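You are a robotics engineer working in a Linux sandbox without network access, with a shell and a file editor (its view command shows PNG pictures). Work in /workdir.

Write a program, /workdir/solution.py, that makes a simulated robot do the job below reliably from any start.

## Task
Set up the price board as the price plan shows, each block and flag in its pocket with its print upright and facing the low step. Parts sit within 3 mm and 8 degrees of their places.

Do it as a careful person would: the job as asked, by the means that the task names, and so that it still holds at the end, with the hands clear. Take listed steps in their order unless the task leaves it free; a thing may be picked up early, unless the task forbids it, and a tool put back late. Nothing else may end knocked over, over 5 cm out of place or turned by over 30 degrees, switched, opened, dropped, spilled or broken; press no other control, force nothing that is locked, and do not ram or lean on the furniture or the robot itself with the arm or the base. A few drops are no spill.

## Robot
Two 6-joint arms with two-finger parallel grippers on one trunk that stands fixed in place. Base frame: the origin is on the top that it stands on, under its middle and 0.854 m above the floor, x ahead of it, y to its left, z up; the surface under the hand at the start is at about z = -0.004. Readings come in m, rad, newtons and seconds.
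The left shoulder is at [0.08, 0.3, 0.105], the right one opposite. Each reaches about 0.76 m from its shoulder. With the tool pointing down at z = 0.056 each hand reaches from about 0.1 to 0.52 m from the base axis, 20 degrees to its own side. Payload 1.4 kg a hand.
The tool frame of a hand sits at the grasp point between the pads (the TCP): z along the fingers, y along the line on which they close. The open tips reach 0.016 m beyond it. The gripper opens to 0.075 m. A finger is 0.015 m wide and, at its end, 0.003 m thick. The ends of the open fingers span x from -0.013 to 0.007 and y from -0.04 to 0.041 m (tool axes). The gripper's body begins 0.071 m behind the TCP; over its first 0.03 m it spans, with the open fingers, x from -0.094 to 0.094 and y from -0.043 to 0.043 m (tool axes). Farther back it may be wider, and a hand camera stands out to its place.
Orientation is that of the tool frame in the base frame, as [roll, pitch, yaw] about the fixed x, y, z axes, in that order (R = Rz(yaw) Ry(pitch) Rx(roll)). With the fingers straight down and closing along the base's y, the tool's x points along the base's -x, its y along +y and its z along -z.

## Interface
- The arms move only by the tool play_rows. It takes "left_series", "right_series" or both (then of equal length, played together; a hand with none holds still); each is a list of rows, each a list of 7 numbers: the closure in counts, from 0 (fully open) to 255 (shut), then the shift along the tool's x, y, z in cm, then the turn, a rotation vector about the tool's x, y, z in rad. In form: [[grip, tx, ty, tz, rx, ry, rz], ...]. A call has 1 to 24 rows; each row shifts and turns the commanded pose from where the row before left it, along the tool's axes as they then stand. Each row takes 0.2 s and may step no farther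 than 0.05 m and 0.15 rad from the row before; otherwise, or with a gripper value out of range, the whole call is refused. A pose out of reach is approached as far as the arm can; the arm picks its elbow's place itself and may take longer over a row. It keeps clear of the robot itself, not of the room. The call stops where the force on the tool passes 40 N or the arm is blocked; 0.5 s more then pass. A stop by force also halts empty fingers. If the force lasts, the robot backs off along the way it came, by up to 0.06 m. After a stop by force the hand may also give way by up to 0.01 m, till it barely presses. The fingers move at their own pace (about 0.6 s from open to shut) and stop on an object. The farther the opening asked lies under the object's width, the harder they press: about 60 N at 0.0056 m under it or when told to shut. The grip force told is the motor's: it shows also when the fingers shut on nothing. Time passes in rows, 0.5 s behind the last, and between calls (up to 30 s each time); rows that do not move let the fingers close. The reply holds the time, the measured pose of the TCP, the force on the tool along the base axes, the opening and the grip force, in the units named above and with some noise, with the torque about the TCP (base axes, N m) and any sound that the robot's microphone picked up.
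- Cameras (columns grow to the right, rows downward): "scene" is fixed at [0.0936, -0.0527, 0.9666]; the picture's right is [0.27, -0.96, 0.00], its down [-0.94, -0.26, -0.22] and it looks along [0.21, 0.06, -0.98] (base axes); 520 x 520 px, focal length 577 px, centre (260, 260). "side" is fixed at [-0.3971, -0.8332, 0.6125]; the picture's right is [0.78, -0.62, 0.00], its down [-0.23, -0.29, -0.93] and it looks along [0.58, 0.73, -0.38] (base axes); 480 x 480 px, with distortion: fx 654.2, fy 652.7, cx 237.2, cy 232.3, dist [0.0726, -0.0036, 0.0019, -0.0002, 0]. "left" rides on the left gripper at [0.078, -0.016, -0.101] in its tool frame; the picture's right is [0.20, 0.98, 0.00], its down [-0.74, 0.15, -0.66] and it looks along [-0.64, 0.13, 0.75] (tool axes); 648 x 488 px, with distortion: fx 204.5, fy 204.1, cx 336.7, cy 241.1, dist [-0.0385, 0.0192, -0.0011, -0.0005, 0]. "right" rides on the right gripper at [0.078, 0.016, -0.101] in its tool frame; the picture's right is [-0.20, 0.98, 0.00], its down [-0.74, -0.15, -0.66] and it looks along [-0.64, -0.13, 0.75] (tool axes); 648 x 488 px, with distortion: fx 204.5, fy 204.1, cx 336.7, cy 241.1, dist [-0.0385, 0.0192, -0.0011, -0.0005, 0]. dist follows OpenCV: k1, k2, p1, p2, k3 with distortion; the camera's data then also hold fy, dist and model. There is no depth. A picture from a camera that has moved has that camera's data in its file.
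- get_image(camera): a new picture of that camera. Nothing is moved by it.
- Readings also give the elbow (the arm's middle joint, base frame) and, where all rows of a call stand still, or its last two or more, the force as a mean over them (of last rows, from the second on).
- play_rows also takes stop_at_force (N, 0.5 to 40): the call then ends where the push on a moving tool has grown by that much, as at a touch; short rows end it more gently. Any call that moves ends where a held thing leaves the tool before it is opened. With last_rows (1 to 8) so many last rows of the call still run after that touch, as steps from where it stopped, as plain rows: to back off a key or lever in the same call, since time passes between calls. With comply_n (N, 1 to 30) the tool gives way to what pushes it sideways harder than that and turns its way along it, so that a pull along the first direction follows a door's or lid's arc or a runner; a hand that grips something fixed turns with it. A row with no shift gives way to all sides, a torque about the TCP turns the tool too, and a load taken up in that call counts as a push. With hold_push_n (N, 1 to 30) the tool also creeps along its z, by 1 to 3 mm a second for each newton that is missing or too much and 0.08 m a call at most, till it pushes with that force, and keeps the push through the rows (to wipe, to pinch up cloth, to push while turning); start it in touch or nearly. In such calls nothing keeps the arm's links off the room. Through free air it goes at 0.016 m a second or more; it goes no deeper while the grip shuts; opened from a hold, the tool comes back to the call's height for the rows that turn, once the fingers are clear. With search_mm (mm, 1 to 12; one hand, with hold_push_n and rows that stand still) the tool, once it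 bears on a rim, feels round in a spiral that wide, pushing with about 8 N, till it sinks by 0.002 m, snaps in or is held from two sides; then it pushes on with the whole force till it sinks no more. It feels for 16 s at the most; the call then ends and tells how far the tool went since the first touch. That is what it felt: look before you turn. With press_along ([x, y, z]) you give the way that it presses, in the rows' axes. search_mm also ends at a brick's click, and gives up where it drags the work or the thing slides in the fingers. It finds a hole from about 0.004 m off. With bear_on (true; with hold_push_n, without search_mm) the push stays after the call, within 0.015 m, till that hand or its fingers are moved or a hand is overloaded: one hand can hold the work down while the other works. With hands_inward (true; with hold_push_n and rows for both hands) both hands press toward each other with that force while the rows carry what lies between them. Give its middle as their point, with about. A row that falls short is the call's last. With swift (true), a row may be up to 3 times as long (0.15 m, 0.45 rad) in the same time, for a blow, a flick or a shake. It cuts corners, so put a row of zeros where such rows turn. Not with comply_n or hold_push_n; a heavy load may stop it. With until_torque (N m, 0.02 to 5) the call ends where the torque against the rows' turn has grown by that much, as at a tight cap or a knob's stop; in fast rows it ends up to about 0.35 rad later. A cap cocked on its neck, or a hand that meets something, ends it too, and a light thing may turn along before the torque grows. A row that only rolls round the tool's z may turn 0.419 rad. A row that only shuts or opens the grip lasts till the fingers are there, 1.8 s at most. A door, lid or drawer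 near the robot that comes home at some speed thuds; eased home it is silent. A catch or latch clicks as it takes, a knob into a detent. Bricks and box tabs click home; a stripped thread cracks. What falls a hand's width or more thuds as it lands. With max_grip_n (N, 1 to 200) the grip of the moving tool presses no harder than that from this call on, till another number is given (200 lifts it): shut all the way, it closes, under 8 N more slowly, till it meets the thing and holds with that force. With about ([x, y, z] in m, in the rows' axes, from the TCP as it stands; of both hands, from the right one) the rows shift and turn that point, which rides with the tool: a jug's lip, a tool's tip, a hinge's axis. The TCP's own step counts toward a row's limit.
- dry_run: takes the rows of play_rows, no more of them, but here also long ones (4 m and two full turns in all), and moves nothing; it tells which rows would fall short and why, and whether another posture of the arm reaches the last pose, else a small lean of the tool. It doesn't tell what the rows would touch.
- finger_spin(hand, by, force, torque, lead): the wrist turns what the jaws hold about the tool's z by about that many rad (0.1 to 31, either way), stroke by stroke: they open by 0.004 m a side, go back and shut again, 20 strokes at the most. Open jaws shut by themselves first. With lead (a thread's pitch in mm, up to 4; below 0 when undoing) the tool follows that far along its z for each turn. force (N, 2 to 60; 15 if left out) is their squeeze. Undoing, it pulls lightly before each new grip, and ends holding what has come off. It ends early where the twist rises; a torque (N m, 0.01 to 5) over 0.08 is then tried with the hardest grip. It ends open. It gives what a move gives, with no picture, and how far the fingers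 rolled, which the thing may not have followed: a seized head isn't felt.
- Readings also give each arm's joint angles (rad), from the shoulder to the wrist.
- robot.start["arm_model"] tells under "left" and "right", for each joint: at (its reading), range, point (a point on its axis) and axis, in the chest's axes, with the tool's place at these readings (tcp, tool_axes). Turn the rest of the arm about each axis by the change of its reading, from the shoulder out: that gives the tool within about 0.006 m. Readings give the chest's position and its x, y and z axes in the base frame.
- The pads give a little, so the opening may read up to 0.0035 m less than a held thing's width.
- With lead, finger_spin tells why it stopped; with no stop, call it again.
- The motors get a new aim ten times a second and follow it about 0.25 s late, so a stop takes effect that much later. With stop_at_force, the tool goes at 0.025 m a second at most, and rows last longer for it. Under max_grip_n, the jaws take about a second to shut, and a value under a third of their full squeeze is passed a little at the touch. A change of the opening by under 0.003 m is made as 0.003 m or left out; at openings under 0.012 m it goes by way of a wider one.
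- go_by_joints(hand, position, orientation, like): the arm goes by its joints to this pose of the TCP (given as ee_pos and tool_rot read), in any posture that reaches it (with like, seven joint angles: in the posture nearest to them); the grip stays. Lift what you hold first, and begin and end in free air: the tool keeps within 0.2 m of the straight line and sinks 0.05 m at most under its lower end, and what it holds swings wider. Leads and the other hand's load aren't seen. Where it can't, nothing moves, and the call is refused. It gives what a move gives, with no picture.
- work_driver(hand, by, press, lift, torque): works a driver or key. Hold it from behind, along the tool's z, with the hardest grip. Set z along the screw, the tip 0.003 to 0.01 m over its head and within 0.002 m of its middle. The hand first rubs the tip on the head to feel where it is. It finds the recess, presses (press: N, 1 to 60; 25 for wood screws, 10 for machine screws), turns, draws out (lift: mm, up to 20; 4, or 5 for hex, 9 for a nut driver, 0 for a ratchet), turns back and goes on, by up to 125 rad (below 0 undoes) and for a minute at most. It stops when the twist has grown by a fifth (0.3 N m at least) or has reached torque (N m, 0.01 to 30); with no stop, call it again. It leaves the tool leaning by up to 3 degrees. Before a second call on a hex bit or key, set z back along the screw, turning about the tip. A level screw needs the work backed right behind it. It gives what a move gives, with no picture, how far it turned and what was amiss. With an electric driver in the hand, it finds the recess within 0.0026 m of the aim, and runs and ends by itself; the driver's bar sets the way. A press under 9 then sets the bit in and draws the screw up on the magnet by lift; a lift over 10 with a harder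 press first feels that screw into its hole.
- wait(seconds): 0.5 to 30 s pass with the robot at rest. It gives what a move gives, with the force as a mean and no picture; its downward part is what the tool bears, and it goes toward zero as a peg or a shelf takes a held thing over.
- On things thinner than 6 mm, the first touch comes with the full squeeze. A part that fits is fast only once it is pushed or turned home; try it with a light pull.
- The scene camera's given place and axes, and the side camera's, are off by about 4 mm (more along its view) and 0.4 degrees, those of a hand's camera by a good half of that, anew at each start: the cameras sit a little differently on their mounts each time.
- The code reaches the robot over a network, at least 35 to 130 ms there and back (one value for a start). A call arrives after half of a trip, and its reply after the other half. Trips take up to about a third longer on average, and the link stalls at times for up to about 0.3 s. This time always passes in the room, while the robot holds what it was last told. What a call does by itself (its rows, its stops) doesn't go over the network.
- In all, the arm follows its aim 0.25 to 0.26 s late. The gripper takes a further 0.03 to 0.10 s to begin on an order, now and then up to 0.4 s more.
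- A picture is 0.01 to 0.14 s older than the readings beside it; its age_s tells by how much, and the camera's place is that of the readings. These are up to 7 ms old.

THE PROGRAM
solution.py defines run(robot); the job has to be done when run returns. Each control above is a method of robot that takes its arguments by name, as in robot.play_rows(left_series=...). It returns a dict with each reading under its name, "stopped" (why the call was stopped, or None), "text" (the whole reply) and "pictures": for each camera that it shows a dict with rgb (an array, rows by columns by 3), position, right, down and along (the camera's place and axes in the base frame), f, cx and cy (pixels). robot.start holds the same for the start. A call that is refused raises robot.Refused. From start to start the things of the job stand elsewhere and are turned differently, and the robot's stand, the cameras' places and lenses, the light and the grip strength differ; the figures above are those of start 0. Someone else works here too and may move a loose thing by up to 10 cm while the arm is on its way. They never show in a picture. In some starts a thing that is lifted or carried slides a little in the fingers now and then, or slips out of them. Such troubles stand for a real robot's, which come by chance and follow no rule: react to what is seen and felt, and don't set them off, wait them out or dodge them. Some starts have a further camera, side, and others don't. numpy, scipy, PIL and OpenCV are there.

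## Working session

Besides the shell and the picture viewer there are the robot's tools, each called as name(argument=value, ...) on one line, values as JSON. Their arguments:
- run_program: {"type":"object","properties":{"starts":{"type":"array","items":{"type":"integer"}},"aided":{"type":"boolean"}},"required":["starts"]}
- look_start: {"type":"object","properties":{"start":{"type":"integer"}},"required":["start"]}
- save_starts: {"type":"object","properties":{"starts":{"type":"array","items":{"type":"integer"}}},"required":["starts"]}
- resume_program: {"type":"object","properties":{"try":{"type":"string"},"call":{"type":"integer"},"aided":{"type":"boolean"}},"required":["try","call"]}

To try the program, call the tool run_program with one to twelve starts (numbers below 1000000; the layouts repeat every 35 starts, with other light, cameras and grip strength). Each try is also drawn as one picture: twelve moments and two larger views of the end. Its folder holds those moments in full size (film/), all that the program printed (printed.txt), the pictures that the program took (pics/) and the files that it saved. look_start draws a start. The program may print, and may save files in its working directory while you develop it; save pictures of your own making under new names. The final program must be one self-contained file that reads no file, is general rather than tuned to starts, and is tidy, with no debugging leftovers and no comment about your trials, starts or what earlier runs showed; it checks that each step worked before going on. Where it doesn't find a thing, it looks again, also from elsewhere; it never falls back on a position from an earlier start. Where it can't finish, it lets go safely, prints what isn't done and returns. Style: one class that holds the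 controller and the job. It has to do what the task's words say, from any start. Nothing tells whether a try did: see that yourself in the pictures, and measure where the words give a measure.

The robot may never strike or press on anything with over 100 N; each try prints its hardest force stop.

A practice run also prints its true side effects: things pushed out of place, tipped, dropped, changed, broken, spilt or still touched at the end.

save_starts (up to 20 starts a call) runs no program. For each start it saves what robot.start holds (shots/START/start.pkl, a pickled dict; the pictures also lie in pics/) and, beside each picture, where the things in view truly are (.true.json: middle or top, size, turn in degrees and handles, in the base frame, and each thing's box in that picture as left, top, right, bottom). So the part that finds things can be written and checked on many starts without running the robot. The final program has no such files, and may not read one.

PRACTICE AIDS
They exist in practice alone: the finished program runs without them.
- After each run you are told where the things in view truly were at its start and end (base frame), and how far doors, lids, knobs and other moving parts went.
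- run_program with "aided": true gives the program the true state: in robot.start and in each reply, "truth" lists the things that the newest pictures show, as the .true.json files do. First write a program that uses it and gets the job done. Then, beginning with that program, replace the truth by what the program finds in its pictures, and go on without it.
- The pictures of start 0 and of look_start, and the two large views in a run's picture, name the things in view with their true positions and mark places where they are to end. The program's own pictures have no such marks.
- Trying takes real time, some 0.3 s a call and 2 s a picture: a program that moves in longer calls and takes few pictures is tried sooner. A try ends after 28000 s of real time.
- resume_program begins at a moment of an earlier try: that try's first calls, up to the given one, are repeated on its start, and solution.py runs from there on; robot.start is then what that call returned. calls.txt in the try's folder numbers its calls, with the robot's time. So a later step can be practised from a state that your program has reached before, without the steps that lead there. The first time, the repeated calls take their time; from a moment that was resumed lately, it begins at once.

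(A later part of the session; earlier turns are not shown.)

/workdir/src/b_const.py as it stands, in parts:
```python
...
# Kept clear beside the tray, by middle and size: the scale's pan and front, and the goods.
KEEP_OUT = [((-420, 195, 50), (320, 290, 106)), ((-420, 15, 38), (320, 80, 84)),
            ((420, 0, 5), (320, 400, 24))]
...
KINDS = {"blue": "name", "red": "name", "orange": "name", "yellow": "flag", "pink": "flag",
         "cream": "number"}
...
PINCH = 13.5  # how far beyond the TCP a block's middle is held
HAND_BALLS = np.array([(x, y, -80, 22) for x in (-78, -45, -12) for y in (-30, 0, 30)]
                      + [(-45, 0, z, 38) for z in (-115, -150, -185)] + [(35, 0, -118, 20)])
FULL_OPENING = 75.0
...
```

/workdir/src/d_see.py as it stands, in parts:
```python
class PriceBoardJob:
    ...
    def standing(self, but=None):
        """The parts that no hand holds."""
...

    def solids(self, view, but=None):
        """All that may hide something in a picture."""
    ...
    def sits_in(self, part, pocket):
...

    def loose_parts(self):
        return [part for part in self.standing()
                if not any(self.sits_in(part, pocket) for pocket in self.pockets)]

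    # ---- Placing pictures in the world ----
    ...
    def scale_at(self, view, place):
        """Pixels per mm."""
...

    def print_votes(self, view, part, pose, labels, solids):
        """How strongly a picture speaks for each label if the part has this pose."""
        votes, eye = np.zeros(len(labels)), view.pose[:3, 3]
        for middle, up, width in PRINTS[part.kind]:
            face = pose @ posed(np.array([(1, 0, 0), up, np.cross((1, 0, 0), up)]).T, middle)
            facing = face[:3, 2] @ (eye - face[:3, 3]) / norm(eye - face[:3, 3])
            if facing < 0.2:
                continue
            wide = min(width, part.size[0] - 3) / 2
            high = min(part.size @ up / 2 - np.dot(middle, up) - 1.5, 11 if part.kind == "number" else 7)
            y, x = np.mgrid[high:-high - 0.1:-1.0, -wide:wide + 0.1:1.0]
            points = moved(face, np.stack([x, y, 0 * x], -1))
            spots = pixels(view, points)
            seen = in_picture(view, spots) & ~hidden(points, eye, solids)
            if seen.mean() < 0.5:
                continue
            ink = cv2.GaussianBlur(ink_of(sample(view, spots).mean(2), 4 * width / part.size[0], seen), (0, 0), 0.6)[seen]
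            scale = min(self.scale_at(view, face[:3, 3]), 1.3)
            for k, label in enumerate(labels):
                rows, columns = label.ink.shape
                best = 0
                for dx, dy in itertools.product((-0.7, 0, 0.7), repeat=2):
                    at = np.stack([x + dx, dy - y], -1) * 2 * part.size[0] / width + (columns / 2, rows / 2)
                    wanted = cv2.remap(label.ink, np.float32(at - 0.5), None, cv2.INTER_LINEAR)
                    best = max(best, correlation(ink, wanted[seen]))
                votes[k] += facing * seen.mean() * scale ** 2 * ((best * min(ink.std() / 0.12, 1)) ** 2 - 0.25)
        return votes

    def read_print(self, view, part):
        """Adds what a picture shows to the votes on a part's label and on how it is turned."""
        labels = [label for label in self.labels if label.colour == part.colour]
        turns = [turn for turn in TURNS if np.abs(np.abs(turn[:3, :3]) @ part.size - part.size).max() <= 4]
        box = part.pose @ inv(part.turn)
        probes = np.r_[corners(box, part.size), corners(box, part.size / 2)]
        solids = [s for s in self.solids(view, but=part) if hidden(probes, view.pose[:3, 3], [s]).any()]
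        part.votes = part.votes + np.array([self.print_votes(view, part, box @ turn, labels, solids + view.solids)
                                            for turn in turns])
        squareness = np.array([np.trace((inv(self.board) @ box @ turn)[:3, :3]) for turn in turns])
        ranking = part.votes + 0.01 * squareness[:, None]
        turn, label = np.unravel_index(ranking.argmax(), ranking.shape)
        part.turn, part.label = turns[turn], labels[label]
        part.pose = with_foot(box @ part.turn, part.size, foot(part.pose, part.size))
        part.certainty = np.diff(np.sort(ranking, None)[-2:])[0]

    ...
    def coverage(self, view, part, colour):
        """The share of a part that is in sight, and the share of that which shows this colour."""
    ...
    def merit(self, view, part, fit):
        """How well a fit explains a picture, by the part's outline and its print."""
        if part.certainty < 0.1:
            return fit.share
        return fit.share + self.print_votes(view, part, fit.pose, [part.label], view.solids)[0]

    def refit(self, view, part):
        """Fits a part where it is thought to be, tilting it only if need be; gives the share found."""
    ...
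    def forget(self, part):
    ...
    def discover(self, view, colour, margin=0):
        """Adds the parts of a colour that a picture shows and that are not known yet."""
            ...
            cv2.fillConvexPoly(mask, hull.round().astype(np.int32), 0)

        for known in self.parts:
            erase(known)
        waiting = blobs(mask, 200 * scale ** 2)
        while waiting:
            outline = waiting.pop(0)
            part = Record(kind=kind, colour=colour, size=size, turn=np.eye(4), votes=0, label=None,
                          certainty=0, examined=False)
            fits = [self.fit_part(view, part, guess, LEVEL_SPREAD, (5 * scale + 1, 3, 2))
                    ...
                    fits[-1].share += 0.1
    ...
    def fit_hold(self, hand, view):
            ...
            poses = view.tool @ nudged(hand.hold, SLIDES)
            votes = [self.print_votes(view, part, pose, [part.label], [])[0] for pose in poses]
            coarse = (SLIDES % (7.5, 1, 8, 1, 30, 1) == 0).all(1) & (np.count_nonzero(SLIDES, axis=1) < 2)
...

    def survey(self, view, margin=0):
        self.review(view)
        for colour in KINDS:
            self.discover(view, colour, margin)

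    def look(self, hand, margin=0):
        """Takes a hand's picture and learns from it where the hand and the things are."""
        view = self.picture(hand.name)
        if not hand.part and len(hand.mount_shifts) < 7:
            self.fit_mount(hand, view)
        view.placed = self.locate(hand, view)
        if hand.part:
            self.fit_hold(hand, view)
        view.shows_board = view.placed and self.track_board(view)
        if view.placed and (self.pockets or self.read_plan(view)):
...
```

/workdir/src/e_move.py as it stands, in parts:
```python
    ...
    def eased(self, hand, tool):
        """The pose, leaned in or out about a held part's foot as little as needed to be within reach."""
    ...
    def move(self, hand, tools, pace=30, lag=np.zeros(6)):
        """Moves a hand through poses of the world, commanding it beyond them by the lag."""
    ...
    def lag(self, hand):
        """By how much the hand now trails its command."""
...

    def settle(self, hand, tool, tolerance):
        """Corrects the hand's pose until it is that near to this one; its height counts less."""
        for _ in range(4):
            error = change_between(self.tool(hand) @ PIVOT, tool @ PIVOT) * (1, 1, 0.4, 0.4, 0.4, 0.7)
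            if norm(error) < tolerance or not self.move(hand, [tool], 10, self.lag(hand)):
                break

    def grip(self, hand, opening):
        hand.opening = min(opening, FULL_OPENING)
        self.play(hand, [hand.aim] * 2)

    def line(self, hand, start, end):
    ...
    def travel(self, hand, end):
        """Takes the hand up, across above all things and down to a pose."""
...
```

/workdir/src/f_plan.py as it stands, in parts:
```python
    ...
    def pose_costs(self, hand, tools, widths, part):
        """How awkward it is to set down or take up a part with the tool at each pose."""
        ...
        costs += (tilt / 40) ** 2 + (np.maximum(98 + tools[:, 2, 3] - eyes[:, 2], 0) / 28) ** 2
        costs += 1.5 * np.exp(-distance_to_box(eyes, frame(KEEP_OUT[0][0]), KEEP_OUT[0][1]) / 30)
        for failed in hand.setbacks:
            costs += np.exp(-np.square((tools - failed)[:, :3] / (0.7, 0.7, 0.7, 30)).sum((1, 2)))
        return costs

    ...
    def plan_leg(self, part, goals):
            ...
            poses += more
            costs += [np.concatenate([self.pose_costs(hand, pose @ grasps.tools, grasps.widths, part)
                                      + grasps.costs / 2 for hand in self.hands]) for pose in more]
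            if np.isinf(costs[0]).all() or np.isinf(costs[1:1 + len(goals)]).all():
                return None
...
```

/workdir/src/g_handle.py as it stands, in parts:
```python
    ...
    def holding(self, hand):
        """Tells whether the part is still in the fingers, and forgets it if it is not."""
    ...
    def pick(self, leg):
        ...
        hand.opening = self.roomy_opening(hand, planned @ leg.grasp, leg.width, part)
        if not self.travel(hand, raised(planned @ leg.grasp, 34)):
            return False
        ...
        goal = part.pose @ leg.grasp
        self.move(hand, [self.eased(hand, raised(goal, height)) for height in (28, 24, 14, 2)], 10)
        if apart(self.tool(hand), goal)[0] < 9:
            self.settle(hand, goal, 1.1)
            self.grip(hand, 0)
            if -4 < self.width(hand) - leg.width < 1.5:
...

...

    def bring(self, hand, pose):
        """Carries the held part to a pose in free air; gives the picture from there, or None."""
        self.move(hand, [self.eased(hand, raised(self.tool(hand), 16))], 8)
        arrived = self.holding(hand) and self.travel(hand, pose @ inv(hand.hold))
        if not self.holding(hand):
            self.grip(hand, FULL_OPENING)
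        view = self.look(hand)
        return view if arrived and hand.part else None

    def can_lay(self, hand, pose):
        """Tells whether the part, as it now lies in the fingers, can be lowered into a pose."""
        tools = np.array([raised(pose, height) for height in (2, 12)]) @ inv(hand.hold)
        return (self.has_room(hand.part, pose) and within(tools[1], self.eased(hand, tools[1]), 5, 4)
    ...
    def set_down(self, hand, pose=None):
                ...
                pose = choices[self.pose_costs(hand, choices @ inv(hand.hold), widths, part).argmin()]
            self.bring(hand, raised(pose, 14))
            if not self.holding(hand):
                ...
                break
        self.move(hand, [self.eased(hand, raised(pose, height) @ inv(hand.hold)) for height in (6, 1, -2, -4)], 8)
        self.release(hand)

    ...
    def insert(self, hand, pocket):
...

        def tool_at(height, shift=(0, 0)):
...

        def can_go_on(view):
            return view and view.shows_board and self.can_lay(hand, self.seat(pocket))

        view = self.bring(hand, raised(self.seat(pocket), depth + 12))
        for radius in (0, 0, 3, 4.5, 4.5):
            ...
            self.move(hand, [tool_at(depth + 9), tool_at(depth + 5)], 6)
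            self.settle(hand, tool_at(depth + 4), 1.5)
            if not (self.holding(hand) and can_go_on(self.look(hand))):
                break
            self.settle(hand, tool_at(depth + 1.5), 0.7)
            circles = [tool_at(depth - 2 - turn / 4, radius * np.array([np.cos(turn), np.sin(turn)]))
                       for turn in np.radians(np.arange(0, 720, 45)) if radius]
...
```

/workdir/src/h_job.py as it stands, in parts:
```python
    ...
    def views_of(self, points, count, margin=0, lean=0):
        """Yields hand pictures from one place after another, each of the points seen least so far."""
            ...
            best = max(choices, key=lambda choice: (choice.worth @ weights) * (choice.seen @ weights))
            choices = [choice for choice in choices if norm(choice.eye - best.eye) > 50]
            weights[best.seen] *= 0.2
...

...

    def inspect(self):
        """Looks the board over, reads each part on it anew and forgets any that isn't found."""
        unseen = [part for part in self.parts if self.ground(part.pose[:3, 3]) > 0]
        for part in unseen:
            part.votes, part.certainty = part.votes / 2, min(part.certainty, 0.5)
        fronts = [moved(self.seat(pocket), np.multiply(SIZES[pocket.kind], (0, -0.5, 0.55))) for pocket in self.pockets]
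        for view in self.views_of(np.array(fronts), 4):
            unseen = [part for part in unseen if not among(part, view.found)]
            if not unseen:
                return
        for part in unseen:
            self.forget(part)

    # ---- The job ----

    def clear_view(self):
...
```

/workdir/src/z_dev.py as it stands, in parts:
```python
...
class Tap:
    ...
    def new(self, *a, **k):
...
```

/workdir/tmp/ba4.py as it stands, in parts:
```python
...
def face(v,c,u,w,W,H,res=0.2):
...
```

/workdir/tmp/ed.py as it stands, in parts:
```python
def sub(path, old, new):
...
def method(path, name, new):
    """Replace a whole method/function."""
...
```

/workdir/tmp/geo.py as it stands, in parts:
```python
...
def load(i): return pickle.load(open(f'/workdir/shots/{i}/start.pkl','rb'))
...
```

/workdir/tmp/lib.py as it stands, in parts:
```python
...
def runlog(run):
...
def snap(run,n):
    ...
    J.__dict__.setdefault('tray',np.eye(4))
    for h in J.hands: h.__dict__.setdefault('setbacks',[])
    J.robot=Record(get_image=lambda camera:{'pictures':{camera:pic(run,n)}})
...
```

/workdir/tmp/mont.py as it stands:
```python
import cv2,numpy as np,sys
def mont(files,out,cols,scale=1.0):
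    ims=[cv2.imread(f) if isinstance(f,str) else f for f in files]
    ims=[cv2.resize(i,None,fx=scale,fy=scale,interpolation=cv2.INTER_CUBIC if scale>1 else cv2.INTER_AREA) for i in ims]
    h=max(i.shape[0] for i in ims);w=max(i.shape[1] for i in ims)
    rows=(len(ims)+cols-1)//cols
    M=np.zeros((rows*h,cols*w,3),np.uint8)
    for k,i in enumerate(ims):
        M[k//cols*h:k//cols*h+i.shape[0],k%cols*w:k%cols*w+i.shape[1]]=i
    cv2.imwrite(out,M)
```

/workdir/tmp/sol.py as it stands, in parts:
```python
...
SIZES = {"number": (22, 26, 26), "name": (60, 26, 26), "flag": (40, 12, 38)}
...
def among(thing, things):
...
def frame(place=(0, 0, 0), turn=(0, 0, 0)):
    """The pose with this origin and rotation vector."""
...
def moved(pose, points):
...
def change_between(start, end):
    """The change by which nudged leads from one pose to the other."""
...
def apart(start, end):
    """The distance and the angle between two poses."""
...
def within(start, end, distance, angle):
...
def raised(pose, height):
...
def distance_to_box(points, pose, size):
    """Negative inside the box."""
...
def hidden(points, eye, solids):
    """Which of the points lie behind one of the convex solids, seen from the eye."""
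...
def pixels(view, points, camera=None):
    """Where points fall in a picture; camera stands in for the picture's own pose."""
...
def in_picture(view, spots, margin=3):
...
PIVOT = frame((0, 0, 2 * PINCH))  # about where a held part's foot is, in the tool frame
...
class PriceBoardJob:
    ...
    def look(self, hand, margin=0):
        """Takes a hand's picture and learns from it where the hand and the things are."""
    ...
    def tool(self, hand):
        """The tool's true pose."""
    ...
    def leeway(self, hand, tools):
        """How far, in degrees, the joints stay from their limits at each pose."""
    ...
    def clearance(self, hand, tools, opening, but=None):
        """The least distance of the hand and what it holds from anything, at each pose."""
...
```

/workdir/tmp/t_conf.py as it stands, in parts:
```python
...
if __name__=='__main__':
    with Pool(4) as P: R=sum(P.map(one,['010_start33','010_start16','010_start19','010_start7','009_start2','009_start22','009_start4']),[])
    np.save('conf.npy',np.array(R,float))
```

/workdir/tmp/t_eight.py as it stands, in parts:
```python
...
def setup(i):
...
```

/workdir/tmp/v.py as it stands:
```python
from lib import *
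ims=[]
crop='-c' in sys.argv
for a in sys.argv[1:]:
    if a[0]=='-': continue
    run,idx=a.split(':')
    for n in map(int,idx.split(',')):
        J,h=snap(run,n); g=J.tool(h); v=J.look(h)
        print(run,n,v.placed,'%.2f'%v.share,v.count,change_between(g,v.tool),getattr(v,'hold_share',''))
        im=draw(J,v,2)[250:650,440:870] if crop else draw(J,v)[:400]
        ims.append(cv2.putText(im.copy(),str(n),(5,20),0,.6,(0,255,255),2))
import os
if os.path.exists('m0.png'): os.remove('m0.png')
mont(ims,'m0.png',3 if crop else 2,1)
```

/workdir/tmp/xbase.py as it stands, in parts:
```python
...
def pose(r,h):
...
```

```bash
cd /workdir/tmp && python3 - <<'E'
from t_eight import *
import json
for s in range(35):
    D={}
    for f in glob.glob(f'/workdir/shots/{s}/pics/*.true.json'):
        T=json.load(open(f)); T=T['things'] if isinstance(T,dict) else T
        for t in T: D[t['name']]=t
    J=setup(s)
    size=np.array(SIZES['number'],float); p=Record(kind='number',size=size,pose=J.board@frame((-321,172,13))); J.parts=[p]
    h=J.hands[0]; out=''
    for nm,yaw in(('-x',0),('-y',90),('+x',180)):
        best=[]
        for tilt in range(-50,51,5):
            T=(p.pose@frame(turn=(0,0,yaw))@frame(turn=(0,180+tilt,0))@frame((0,0,-13.5)))[None]
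            best.append((min(J.leeway(h,T)[0],J.leeway(h,raised(T,22))[0]),J.clearance(h,T,33,p)[0],tilt))
        ok=[b for b in best if b[0]>1]
        out+=' %s:'%nm+(' lee%.0f room%.0f t%d'%min(ok,key=lambda b:abs(b[2])) if ok else ' none %.0f'%max(best)[0])
    print(s,moved(J.base,np.array(D['shop scale']['centre'])*1000).round() if 'shop scale' in D else None,moved(J.base,h.arm.foot).round(),out)
E
```

```text
0 [-422.  159.  203.] [-330. -266.   61.]  -x: lee21 room11 t0 -y: lee17 room-7 t0 +x: lee17 room-23 t0
1 None [-306. -346.   66.]  -x: lee10 room11 t0 -y: lee11 room-7 t-5 +x: lee14 room-24 t0
2 None [-285. -260.   58.]  -x: lee23 room11 t0 -y: lee19 room-8 t0 +x: lee24 room-24 t0
3 None [-277. -238.   65.]  -x: lee26 room11 t0 -y: lee23 room-7 t0 +x: lee25 room-23 t0
4 None [-298. -283.   59.]  -x: lee20 room11 t0 -y: lee15 room-8 t0 +x: lee22 room-24 t0
5 None [-305. -264.   59.]  -x: lee22 room11 t0 -y: lee18 room-7 t0 +x: lee21 room-24 t0
6 None [-312. -268.   62.]  -x: lee22 room11 t0 -y: lee18 room-7 t0 +x: lee20 room-24 t0
7 None [-313. -375.   61.]  -x: lee2 room-4 t-10 -y: lee6 room-5 t-10 +x: lee4 room-22 t0
8 [-417.  146.  203.] [-324. -284.   59.]  -x: lee18 room11 t0 -y: lee14 room-6 t0 +x: lee19 room-22 t0
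9 None [-313. -280.   57.]  -x: lee19 room11 t0 -y: lee15 room-7 t0 +x: lee20 room-23 t0
10 None [-311. -255.   58.]  -x: lee22 room11 t0 -y: lee19 room-8 t0 +x: lee20 room-24 t0
11 None [-313. -372.   62.]  -x: lee4 room-4 t-10 -y: lee10 room-7 t-10 +x: lee5 room-23 t0
12 None [-301. -248.   59.]  -x: lee23 room11 t0 -y: lee20 room-6 t0 +x: lee21 room-23 t0
13 None [-326. -282.   61.]  -x: lee19 room11 t0 -y: lee14 room-6 t0 +x: lee18 room-22 t0
14 None [-290. -229.   48.]  -x: lee23 room11 t0 -y: lee20 room-7 t0 +x: lee23 room-24 t0
15 None [-295. -293.   65.]  -x: lee20 room11 t0 -y: lee14 room-8 t0 +x: lee22 room-24 t0
16 None [-327. -368.   59.]  -x: lee4 room-4 t-10 -y: lee9 room-5 t-10 +x: lee6 room-22 t0
17 None [-299. -285.   63.]  -x: lee20 room11 t0 -y: lee15 room-8 t0 +x: lee22 room-24 t0
18 None [-328. -290.   62.]  -x: lee18 room11 t0 -y: lee13 room-8 t0 +x: lee18 room-25 t0
19 None [-318. -287.   54.]  -x: lee18 room11 t0 -y: lee13 room-7 t0 +x: lee20 room-23 t0
20 None [-321. -251.   55.]  -x: lee22 room11 t0 -y: lee18 room-6 t0 +x: lee18 room-22 t0
21 None [-299. -354.   57.]  -x: lee6 room11 t0 -y: lee5 room-5 t-5 +x: lee10 room-21 t0
22 None [-313. -311.   56.]  -x: lee14 room11 t0 -y: lee8 room-7 t0 +x: lee18 room-23 t0
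23 None [-299. -256.   61.]  -x: lee23 room11 t0 -y: lee20 room-8 t0 +x: lee22 room-24 t0
24 None [-310. -381.   59.]  -x: lee2 room-14 t-15 -y: lee22 room-7 t-15 +x: lee2 room-24 t0
25 None [-300. -220.   59.]  -x: lee26 room11 t0 -y: lee23 room-7 t0 +x: lee21 room-24 t0
26 None [-329. -356.   63.]  -x: lee3 room11 t0 -y: lee17 room-5 t-10 +x: lee10 room-21 t0
27 None [-325. -377.   60.]  -x: lee3 room-14 t-15 -y: lee21 room-6 t-15 +x: lee3 room-22 t0
28 None [-308. -277.   55.]  -x: lee19 room11 t0 -y: lee15 room-6 t0 +x: lee21 room-23 t0
29 None [-312. -270.   65.]  -x: lee22 room11 t0 -y: lee18 room-6 t0 +x: lee20 room-22 t0
30 None [-317. -355.   56.]  -x: lee3 room11 t0 -y: lee16 room-8 t-10 +x: lee9 room-25 t0
31 None [-301. -232.   59.]  -x: lee25 room11 t0 -y: lee22 room-8 t0 +x: lee21 room-24 t0
32 None [-334. -336.   58.]  -x: lee8 room11 t0 -y: lee9 room-5 t-5 +x: lee13 room-21 t0
33 None [-335. -374.   47.]  -x: lee2 room-24 t-20 -y: lee17 room-6 t-15 +x: lee2 room-26 t5
34 None [-310. -280.   66.]  -x: lee21 room11 t0 -y: lee17 room-7 t0 +x: lee20 room-23 t0
```

```bash
cd /workdir/tmp && python3 t_eight.py 14 15 17 18 20 21 22 23 24 25 26 27 28 29 30 31 32 34 | cut -c1-150; python3 - <<'E'
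from lib import *
ims=[]
run='010_start7'; st,L,S=runlog(run); seen=[]
for n in sorted(S):
    J,h=snap(run,n); eye=(J.tool(h)@h.mount)[:3,3]
    if any(norm(eye-e)<70 for e in seen) or eye[0]>-100: continue
    v=J.look(h); c=pixels(v,np.array([-262,60,93.]))
    if not in_picture(v,c,20) or hidden(np.array([[-262,60,93.]]),eye,v.solids)[0]: continue
    seen.append(eye); im=np.clip(v.rgb,0,255).astype(np.uint8)[...,::-1]; k=3
    im=cv2.resize(im,None,fx=k,fy=k,interpolation=cv2.INTER_CUBIC)
    for (x,y,z),col in (((-258.5,57.5,85),(0,255,0)),((-263.5,62,95),(0,255,255)),((-268,66,105),(0,0,255))):
        for p in [(x,y+d,z) for d in range(0,200,10)]+[(x-d,y,z) for d in range(0,200,10)]:
            cv2.circle(im,tuple(((pixels(v,np.array(p,float))+.5)*k).astype(int).tolist()),2,col,-1)
    im=np.pad(im,((300,300),(300,300),(0,0))); x,y=(c*k).astype(int)+300
    ims.append(cv2.putText(im[y-180:y+180,x-210:x+210].copy(),str(n),(5,20),0,.6,(0,255,255),2)); print(n,eye)
mont(ims[:6],'m0.png',3,1)
E
```

```text
14 [-216.  104.]  | l cam-x tilt+10 c0.6 room13 lee24 | l cam+x tilt-25 c3.0 room8 lee8
15 [-216.  106.]  | l cam-x tilt+10 c0.6 room13 lee20 | l cam+x tilt-25 c2.7 room8 lee10
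17 [-217.  106.]  | l cam-x tilt+9 c0.6 room13 lee21 | l cam+x tilt-24 c3.0 room8 lee9
18 [-217.  108.]  | l cam-x tilt+4 c0.6 room13 lee20 | l cam+x tilt-24 c2.9 room8 lee6
20 [-214.  106.]  | l cam-x tilt+9 c0.5 room13 lee21 | l cam+x tilt-19 c2.2 room3 lee7
21 [-213.  106.]  | l cam-x tilt+0 c1.1 room14 lee10
22 [-215.  106.]  | l cam-x tilt+4 c0.7 room13 lee16 | l cam+x tilt-19 c2.8 room2 lee11
23 [-216.  106.]  | l cam-x tilt+9 c0.6 room13 lee24 | l cam+x tilt-24 c3.1 room8 lee8
24 [-216.  105.]  | r cam+x tilt-45 c10.1 room10 lee20
25 [-216.  108.]  | l cam-x tilt+10 c0.5 room13 lee26 | l cam+x tilt-20 c2.8 room1 lee9
26 [-214.  106.]  | l cam-x tilt+0 c1.3 room11 lee9 | r cam+x tilt-49 c13.8 room7 lee18
27 [-214.  106.]  | r cam+x tilt-39 c7.7 room12 lee18
28 [-215.  104.]  | l cam-x tilt+10 c0.5 room13 lee19 | l cam+x tilt-20 c2.4 room2 lee10
29 [-214.  106.]  | l cam-x tilt+9 c0.6 room13 lee22 | l cam+x tilt-19 c2.6 room3 lee9
30 [-217.  107.]  | l cam-x tilt+0 c1.3 room11 lee9 | r cam+x tilt-40 c7.8 room12 lee24
31 [-216.  106.]  | l cam-x tilt+10 c0.6 room13 lee25 | l cam+x tilt-25 c3.6 room8 lee6
32 [-213.  106.]  | l cam-x tilt+0 c0.9 room14 lee12 | r cam+x tilt-44 c10.4 room10 lee14
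34 [-215.  106.]  | l cam-x tilt+9 c0.6 room13 lee21 | l cam+x tilt-19 c2.7 room2 lee10
5 [-159.25  -83.44  210.76]
80 [-144.34  -43.75  154.99]
245 [-296.08  -27.56  165.81]
338 [-295.17   92.13  164.5 ]
```

View /workdir/tmp/m0.png

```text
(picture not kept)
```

```bash
cd /workdir/tmp && cp -r ../src ../tmp/src_010 && python3 - <<'E'
from ed import *
sub('b_const.py','''KEEP_OUT = [((-420, 195, 50), (320, 290, 106)), ((-420, 15, 38), (320, 80, 84)),''','''KEEP_OUT = [((-420, 195, 44), (320, 280, 100)), ((-420, 15, 37), (320, 80, 86)),''')
sub('b_const.py','''[(x, y, -80, 22) for x in (-78, -45, -12) for y in (-30, 0, 30)]''','''[(x, y, -85, 22) for x in (-78, -45, -12) for y in (-24, 0, 24)]''')
sub('b_const.py','''REST = ''','''HOVER = 36.0  # how high over its goal a hand stops to look
REST = ''')
sub('f_plan.py','''        costs += 1.5 * np.exp(-distance_to_box(eyes, frame(KEEP_OUT[0][0]), KEEP_OUT[0][1]) / 30)
''','''        middle, size = KEEP_OUT[0]
        costs += 1.5 * np.exp(-distance_to_box(eyes, frame(middle), np.add(size, (0, 0, 500))) / 30)
''')
sub('f_plan.py','''            costs += np.exp(-np.square(''','''            costs += 1.5 * np.exp(-np.square(''')
sub('f_plan.py','''            costs += [np.concatenate([self.pose_costs(hand, pose @ grasps.tools, grasps.widths, part)
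                                      + grasps.costs / 2 for hand in self.hands]) for pose in more]
''','''            for pose in more:
                both = [self.pose_costs(hand, pose @ grasps.tools, grasps.widths, part) for hand in self.hands]
                costs.append(np.ravel(np.multiply(both, 2 if among(pose, goals) else 1) + grasps.costs / 2))
''')
method('e_move.py','settle','''
    def settle(self, hand, tool, tolerance):
        """Corrects the hand's pose until it is that near to this one, unless something holds it off."""
        for _ in range(4):
            error = change_between(self.tool(hand) @ PIVOT, tool @ PIVOT)
            if norm(error[:3]) > 10:
                return False
            if norm(error * (1, 1, 0.4, 0.4, 0.4, 0.7)) < tolerance or not self.move(hand, [tool], 10, self.lag(hand)):
                break
        return True
''')
sub('g_handle.py','raised(planned @ leg.grasp, 34)','raised(planned @ leg.grasp, HOVER)')
sub('g_handle.py','''(28, 24, 14, 2)], 10)
        if apart(self.tool(hand), goal)[0] < 9:
            self.settle(hand, goal, 1.1)
''','''(30, 24, 14, 2)], 10)
        if self.settle(hand, goal, 1.1):
''')
method('g_handle.py','bring','''
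    def bring(self, hand, pose):
        """Carries the held part to hover over a pose; gives the picture from there, or None."""
        self.move(hand, [self.eased(hand, raised(self.tool(hand), 16))], 8)
        arrived = self.holding(hand) and self.travel(hand, raised(pose, HOVER) @ inv(hand.hold))
        if not self.holding(hand):
            self.grip(hand, FULL_OPENING)
        view = self.look(hand)
        if arrived and hand.part and self.move(hand, [self.eased(hand, raised(pose, HOVER - 3) @ inv(hand.hold))], 10):
            return view if self.holding(hand) else None
        return None
''')
sub('g_handle.py','self.bring(hand, raised(pose, 14))','self.bring(hand, pose)')
sub('g_handle.py','for height in (6, 1, -2, -4)], 8)','for height in (20, 6, 1, -2, -4)], 8)')
sub('g_handle.py','self.bring(hand, raised(self.seat(pocket), depth + 12))','self.bring(hand, self.seat(pocket))')
sub('g_handle.py','''            self.settle(hand, tool_at(depth + 4), 1.5)
            if not (self.holding(hand) and can_go_on(self.look(hand))):
                break
            self.settle(hand, tool_at(depth + 1.5), 0.7)
''','''            if not (self.settle(hand, tool_at(depth + 4), 1.5) and self.holding(hand)):
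                break
            view = self.look(hand)
            if not (can_go_on(view) and self.settle(hand, tool_at(depth + 1.5), 0.7)):
                continue
''')
sub('g_handle.py','''            return view and view.shows_board and''','''            return view and view.shows_board and self.holding(hand) and''')
# print-based checks
sub('d_see.py','''    def print_votes(self, view, part, pose, labels, solids):
        """How strongly a picture speaks for each label if the part has this pose."""
        votes, eye = np.zeros(len(labels)), view.pose[:3, 3]
''','''    def print_votes(self, view, part, pose, labels, solids, slack=1):
        """How strongly a picture speaks for each label if the part has this pose, and how well it can tell."""
        votes, total, eye = np.zeros(len(labels)), 0.0, view.pose[:3, 3]
''')
sub('d_see.py','''            scale = min(self.scale_at(view, face[:3, 3]), 1.3)
''','''            weight = facing * seen.mean() * min(self.scale_at(view, face[:3, 3]), 1.3) ** 2
            total += weight
''')
sub('d_see.py','itertools.product((-0.7, 0, 0.7), repeat=2)','itertools.product(0.7 * np.arange(-slack, slack + 1), repeat=2)')
sub('d_see.py','''                votes[k] += facing * seen.mean() * scale ** 2 * ((best * min(ink.std() / 0.12, 1)) ** 2 - 0.25)
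        return votes
''','''                votes[k] += weight * ((best * min(ink.std() / 0.12, 1)) ** 2 - 0.25)
        return votes, total

    def shows(self, view, part, pose):
        """Tells whether a picture shows the part's print at this pose; None if it leaves that open."""
        (vote,), weight = self.print_votes(view, part, pose, [part.label], self.solids(view, but=part), 2)
        if weight > 0.25 and vote > 0.25 * weight:
            return True
        return False if weight > 0.4 and vote < -0.08 * weight else None
''')
sub('d_see.py','''solids + view.solids)
                                            for turn''','''solids + view.solids)[0]
                                            for turn''')
sub('d_see.py','[part.label], view.solids)[0]\n','[part.label], view.solids)[0][0]\n')
sub('d_see.py','[part.label], [])[0] for pose','[part.label], [])[0][0] for pose')
method('d_see.py','review','''
    def review(self, view, part):
        """Brings a known part up to date; tells whether the picture shows it, or None if it cannot tell."""
        seen, present = self.coverage(view, part, part.colour)
        if self.scale_at(view, part.pose[:3, 3]) < 0.75:
            gone = seen > 0.5 and present < 0.25 and self.coverage(view, part, "green")[1] > 0.5
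            return False if gone else None
        for seat in (self.seat(pocket) for pocket in self.pockets if pocket.label is part.label):
            if within(seat, part.pose, 7, 15) and self.shows(view, part, seat):
                part.pose, part.proofs = seat, part.proofs + 1
                return True
        if seen < 0.5:
            return None
        share = self.refit(view, part) if present > 0.25 else 0
        shown = self.shows(view, part, part.pose)
        if shown is False and part.certainty > 0.1:
            return False
        if shown or share > 0.55:
            return True
        return False if present <= 0.25 or (share < 0.3 and seen > 0.9) else None
''')
method('d_see.py','survey','''
    def survey(self, view, margin=0):
        """Checks the known parts against a picture and adds those that are new."""
        for part in self.standing():
            there = self.review(view, part)
            if there:
                view.found.append(part)
                if part.certainty < 0.6:
                    self.read_print(view, part)
            elif there is not None:
                self.forget(part)
        for colour in KINDS:
            self.discover(view, colour, margin)
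''')
sub('d_see.py','certainty=0, examined=False)','certainty=0, proofs=0, examined=False)')
method('h_job.py','inspect','''
    def inspect(self):
        """Looks until each seated part's print has twice been seen in its place; forgets those never seen so."""
        def unproven(least):
            return [part for part in self.standing() if part.proofs < least and self.is_seated(part)]

        for part in self.parts:
            part.votes, part.certainty, part.proofs = part.votes / 2, min(part.certainty, 0.5), 0
        for count in (2, 2, 3):
            fronts = [moved(part.pose, part.size * (0, -0.51, 0.3)) for part in unproven(2)]
            if not fronts or any(not unproven(2) for _ in self.views_of(np.array(fronts), count)):
                return
        for part in unproven(1):
            self.forget(part)
''')
sub('d_see.py','''    def loose_parts(self):
        return [part for part in self.standing()
                if not any(self.sits_in(part, pocket) for pocket in self.pockets)]
''','''    def is_seated(self, part):
        return any(self.sits_in(part, pocket) for pocket in self.pockets)

    def loose_parts(self):
        return [part for part in self.standing() if not self.is_seated(part)]
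''')
sub('h_job.py','norm(choice.eye - best.eye) > 50]','norm(choice.eye - best.eye) > 70]')
E
sed -i "s/    for h in J.hands: h.__dict__.setdefault('setbacks',\[\])/&\n    for p in J.parts: p.__dict__.setdefault('proofs',0)/" lib.py
python3 t_eight.py 0 1 7 11 16 21 24 26 27 33 | cut -c1-190; python3 t_planner.py 0 7 16 19 24 27 33 25
```

```text
0 [-215.  106.]  | l cam-x tilt+24 c1.4 room13 lee10 | l cam-y tilt+0 c0.7 room4 lee21 | l cam+x tilt-19 c2.9 room2 lee7 | r cam+x tilt-44 c10.2 room10 lee14
1 [-216.  105.]  | l cam-x tilt+14 c2.8 room10 lee7 | l cam-y tilt-5 c0.9 room4 lee16
7 [-214.  106.]  | l cam-x tilt-10 c6.4 room8 lee8 | l cam-y tilt-10 c0.9 room6 lee15 | r cam+x tilt-49 c12.6 room7 lee21
11 [-216.  107.]  | l cam-x tilt-10 c6.1 room8 lee9 | l cam-y tilt-9 c1.0 room4 lee17 | r cam+x tilt-49 c12.6 room7 lee20
16 [-214.  106.]  | l cam-x tilt-10 c5.5 room8 lee9 | l cam-y tilt-10 c0.9 room5 lee17 | r cam-y tilt-50 c13.5 room2 lee19 | r cam+x tilt-39 c7.4 room12 lee23
21 [-213.  106.]  | l cam-x tilt+4 c3.5 room11 lee9 | l cam-y tilt-10 c0.8 room6 lee23
24 [-216.  105.]  | l cam-y tilt-14 c1.5 room4 lee27 | r cam+x tilt-45 c10.1 room10 lee20
26 [-214.  106.]  | l cam-x tilt+0 c5.0 room11 lee9 | l cam-y tilt-10 c0.7 room6 lee22 | r cam+x tilt-49 c13.8 room7 lee18
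27 [-214.  106.]  | l cam-y tilt-15 c1.1 room5 lee27 | r cam-y tilt-50 c13.8 room2 lee16 | r cam+x tilt-39 c7.7 room12 lee18
33 [-214.  107.]  | l cam-y tilt-15 c1.0 room6 lee24 | r cam-y tilt-50 c14.0 room2 lee19 | r cam+x tilt-39 c7.5 room12 lee19
0  B:Lv5'(3.5) R:Rv0'(2.9) S:Rv5'(3.2) 5:Lu0'(4.8)Ru0' 2:Lu15'(3.9) 1:Ru5'(3.4) 9:Rv5'(3.1) 5:Lu0'(5.0)Rv0' 9:Lu0'(5.0)Rv0' 8:Lv0'(5.1)Rv0' 8:Lu0'(5.3)Rv0' 8:Lu0'(5.6)Rv0' s:Rv0'(2.2) n:Rv0'(2.2) 9.2s
7  B:Lv10'(5.4)Rv0' R:Rv0'(2.9) S:Rv5'(3.3) 5:Lu5'(5.0)Ru0' 2:Lu0'(4.8)Ru0' 1:Rv10'(3.8) 9:Rv5'(3.2) 5:Lu0'(5.0)Rv0' 9:Lu0'(5.0)Rv0' 8:Lv0'(5.1)Rv0' 8:Lu5'(5.3)Rv0' 8:Lu10'(6.1)Rv0' s:Rv0'(2.2) n:Rv0'(2.2) 9.6s
16  B:Rv15'(5.3) R:Rv0'(2.9) S:Rv0'(3.0) 5:Lv0'(5.1)Ru0' 2:Rv10'(4.1) 1:Ru0'(3.0) 9:Rv5'(3.1) 5:Lu0'(5.0)Rv0' 9:Rv10'(3.9) 8:Lv0'(5.1)Rv0' 8:Lu5'(5.4)Rv0' 8:Lu10'(6.2)Rv0' s:Rv0'(2.2) n:Rv0'(2.2) 8.5s
19  B:Lv5'(3.6) R:Rv20'(5.0) S:Lv15'(4.7) 5:Lu0'(5.1)Ru0' 2:Lu25'(4.6) 1:Lv10'(3.5) 9:Rv15'(4.8) 5:Lu0'(5.1)Rv0' 9:Lv15'(4.8) 8:Lv0'(5.2)Rv0' 8:Lu5'(5.3)Rv0' 8:Lu5'(5.7)Rv0' s:Rv10'(2.9) n:Ru15'(4.5) 8.0s
24  B:Lv15'(5.5)Rv0' R:Rv0'(2.9) S:Rv0'(3.3) 5:Lu5'(5.1)Ru0' 2:Lu0'(4.9)Ru0' 1:Ru10'(3.5) 9:Rv5'(3.4) 5:Lu0'(5.0)Rv0' 9:Ru15'(4.8) 8:Lv0'(5.1)Rv0' 8:Lu5'(5.4)Rv0' 8:Lu15'(7.2)Rv0' s:Rv0'(2.2) n:Rv0'(2.2) 9.6s
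27  B:Lv15'(5.4)Rv0' R:Rv0'(2.9) S:Rv0'(3.0) 5:Lu5'(5.0)Ru0' 2:Rv10'(4.6) 1:Ru0'(3.1) 9:Rv5'(3.2) 5:Lu0'(5.0)Rv0' 9:Rv10'(4.1) 8:Lv0'(5.1)Rv0' 8:Lu5'(5.3)Rv0' 8:Lu15'(6.7)Rv0' s:Rv0'(2.2) n:Rv0'(2.2) 9.0s
33  B:Rv15'(4.8) R:Rv0'(2.9) S:Rv5'(3.0) 5:Lv0'(5.1)Ru0' 2:Rv10'(3.8) 1:Ru5'(3.0) 9:Rv5'(3.0) 5:Rv15'(4.9) 9:Rv10'(3.6) 8:Lv0'(5.2)Rv0' 8:Lu5'(5.4)Rv0' 8:Lu15'(6.6)Rv0' s:Rv5'(2.2) n:Rv0'(2.2) 7.9s
25  B:Lv5'(3.1) R:Rv5'(5.3)Lv0' S:Lv5'(3.0) 5:Lu10'(4.1) 2:Lu10'(3.2) 1:Lu0'(2.9) 9:Lu15'(4.4) 5:Lv10'(3.9) 9:Lv10'(3.8) 8:Lv0'(5.1)Rv0' 8:Lu0'(5.4)Rv0' 8:Lu5'(5.8)Rv0' s:Rv5'(3.0) n:Rv10'(3.0) 8.1s
```

```bash
cd /workdir/tmp && (python3 t_all.py 010_start33 010_start16 009_start2 > a.txt & sleep 2; python3 t_all.py 010_start19 010_start7 009_start22 009_start4 > b.txt; wait); cat a.txt b.txt | cut -c1-220
```

```text
010_start33 125 True -1 +1[-101.  -86.   13.   -0.    0.   -2.]
010_start33 129 True +1[-87. -91.  13.   0.   0.  -1.]
010_start33 174 True ~2[ 1. -1. -2. -2. -8.  2.]
010_start33 197 True ~n[ 0.  0. -0. -0.  0.  7.]
010_start33 254 True ~n[-1. -1. -0.  0. -0. -8.]
010_start33 339 True ~8[-1. -0.  0. -0. -0.  8.] ~9[-3.  1.  0. -0. -0. -0.]
010_start33 342 True ~8[-2.  1.  0. -0. -0. 13.] ~9[-3.  1.  0. -0. -0.  0.]
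010_start33 344 True ~8[-1. -0.  0. -0. -0.  8.]
010_start33 375 True -9
010_start33 377 True -9
010_start33 380 True -9
010_start33 383 True -9 ~5[ 2. -2. -0. -7. -0. -1.]
010_start33 387 True -9 ~5[ 1. -1. -0. -7. -0.  1.]
010_start33 394 True -9 ~S[ 3.  2. -0. -0.  0.  0.]
010_start33 396 True -9
010_start33 399 True -9
010_start33 402 True -9
010_start33 405 True -9 +1[ 158. -131.   23.  -69.  -69.  -69.]
010_start33 [0.49 0.61 0.72 0.8 ] [ 1.26 -2.84] 0.47 s/look
010_start16 22 True ~R[ -1.  -8.  -0. -90.  -7.  -6.]
010_start16 282 True ~2[ 3. -1. -0.  0. -0. -1.]
010_start16 289 True ~2[ 3. -1. -0. -0. -0. -0.]
010_start16 [0.5  0.62 0.75 0.79] [ 2.3  -2.38] 0.53 s/look
009_start2 59 True ~5[-1.  2. -0. -0. -0.  7.]
009_start2 89 True +R[ 38. -84.  31.  -0.  -0.  -1.]
009_start2 93 True +R[ 39. -84.  31.  -0.  -0.  -1.]
009_start2 99 True +R[ 39. -84.  31.  -0.  -0.  -0.]
009_start2 102 True +R[ 39. -84.  31.   0.  -0.  -0.]
009_start2 104 True ~R[   2.    4.   -7. -101.    8.   -2.]
009_start2 208 True ~n[-3.  0. -0.  0. -0.  3.]
009_start2 247 True ~9[-0. -5.  0. -0. -0.  5.]
009_start2 334 True ~S[ 0. -4.  0. -0. -0. -0.] ~8[-0. -7. -0.  0. -0. -0.]
009_start2 338 True ~S[-0. -4.  0. -0. -0. -0.] ~8[-0. -4.  0. -0.  0. -0.] ~1[ 1. -4.  0.  0.  0.  5.]
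009_start2 378 True ~S[ 0. -4. -0. -0. -0. -1.] ~8[ 0. -7. -0.  0. -0.  3.]
009_start2 383 True ~S[-0. -4.  0. -0. -0. -0.] ~8[-0. -5.  0. -0.  0. -0.] ~1[ 1. -4.  0.  0.  0.  3.]
009_start2 531 True +R[ 39. -85.  31.   0.  -0.   0.]
009_start2 533 True +R[ 39. -85.  31.   0.  -0.   1.]
009_start2 538 True +R[ 39. -85.  31.   0.  -0.  -1.]
009_start2 542 True +R[ 36. -83.  31.   0.  -0.  -0.]
009_start2 [0.51 0.56 0.65 0.72] [-0.55 -4.09] 0.52 s/look
010_start19 188 True ~n[-2. -2. -0.  0.  0.  1.]
010_start19 [0.55 0.63 0.69 0.76] [-0.08 -2.93] 0.47 s/look
010_start7 40 True ~S[ 0. -3. -0. -0. -0. -2.]
010_start7 86 True ~2[-0.  1.  2. 12. -1. -1.]
010_start7 261 True -8 +8[-46. -84.  13.  -0.  -0.  51.]
010_start7 266 True -8 +8[-29. -58.  13.   0.  -0.  56.]
010_start7 282 True ~5[ 3.  1. -0.  0.  0. -1.]
010_start7 332 True ~2[ 3. -1.  0. -0.  0. -2.]
010_start7 438 True ~8[-3. -0. -0. -0. -0. -2.]
010_start7 452 True ~1[ 2. -1. -1. -7. -5. -3.]
010_start7 455 True ~1[ 2. -1. -1. -7. -5.  1.]
010_start7 458 True ~1[ 2. -1. -1. -7. -5.  1.]
010_start7 462 True ~1[ 1. -2. -1. -7. -5.  2.]
010_start7 [0.57 0.61 0.72 0.81] [ 1.03 -3.03] 0.43 s/look
009_start22 232 True ~9[ 1. -3. -0.  0.  0.  0.]
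009_start22 383 True ~8[ 0. -4. -0.  0.  0.  0.]
009_start22 398 True ~2[ 3.  1. -0.  0.  0. -0.]
009_start22 424 True ~8[ 0. -4. -0.  0.  0.  2.]
009_start22 473 True +R[ 38. -82.  31.   0.   0.  -0.]
009_start22 480 True +R[ 39. -82.  31.   0.   0.  -0.]
009_start22 482 True +R[ 39. -82.  31.   0.   0.  -0.]
009_start22 488 True +R[ 38. -82.  31.   0.   0.  -0.]
009_start22 516 True +R[ 39. -82.  31.   0.   0.  -0.]
009_start22 518 True +R[ 39. -82.  31.   0.   0.   0.]
009_start22 [0.53 0.6  0.72 0.79] [-0.43 -1.73] 0.44 s/look
009_start4 25 True +R[96. 98. 13.  0.  0. -0.]
009_start4 210 True ~9[-3. -2.  0. -0. -0. -1.]
009_start4 [0.55 0.61 0.66 0.73] [-2.51 -0.5 ] 0.50 s/look
```

```bash
cd /workdir/tmp && python3 v.py 009_start2:334,104 010_start16:282 010_start7:455
```

```text
009_start2 334 True 0.53 383 [ 1.17  0.44  0.15 -0.1   0.07 -0.09] 
009_start2 104 True 0.68 666 [-0.74  1.24 -0.3   0.84  1.09 -0.56] 
010_start16 282 True 0.82 312 [ 0.35 -0.15 -0.02  0.04  0.01  0.01] 0.9992027271074443
010_start7 455 True 0.62 250 [0.62 0.02 0.28 0.   0.15 0.07] 0.99765099950337
```

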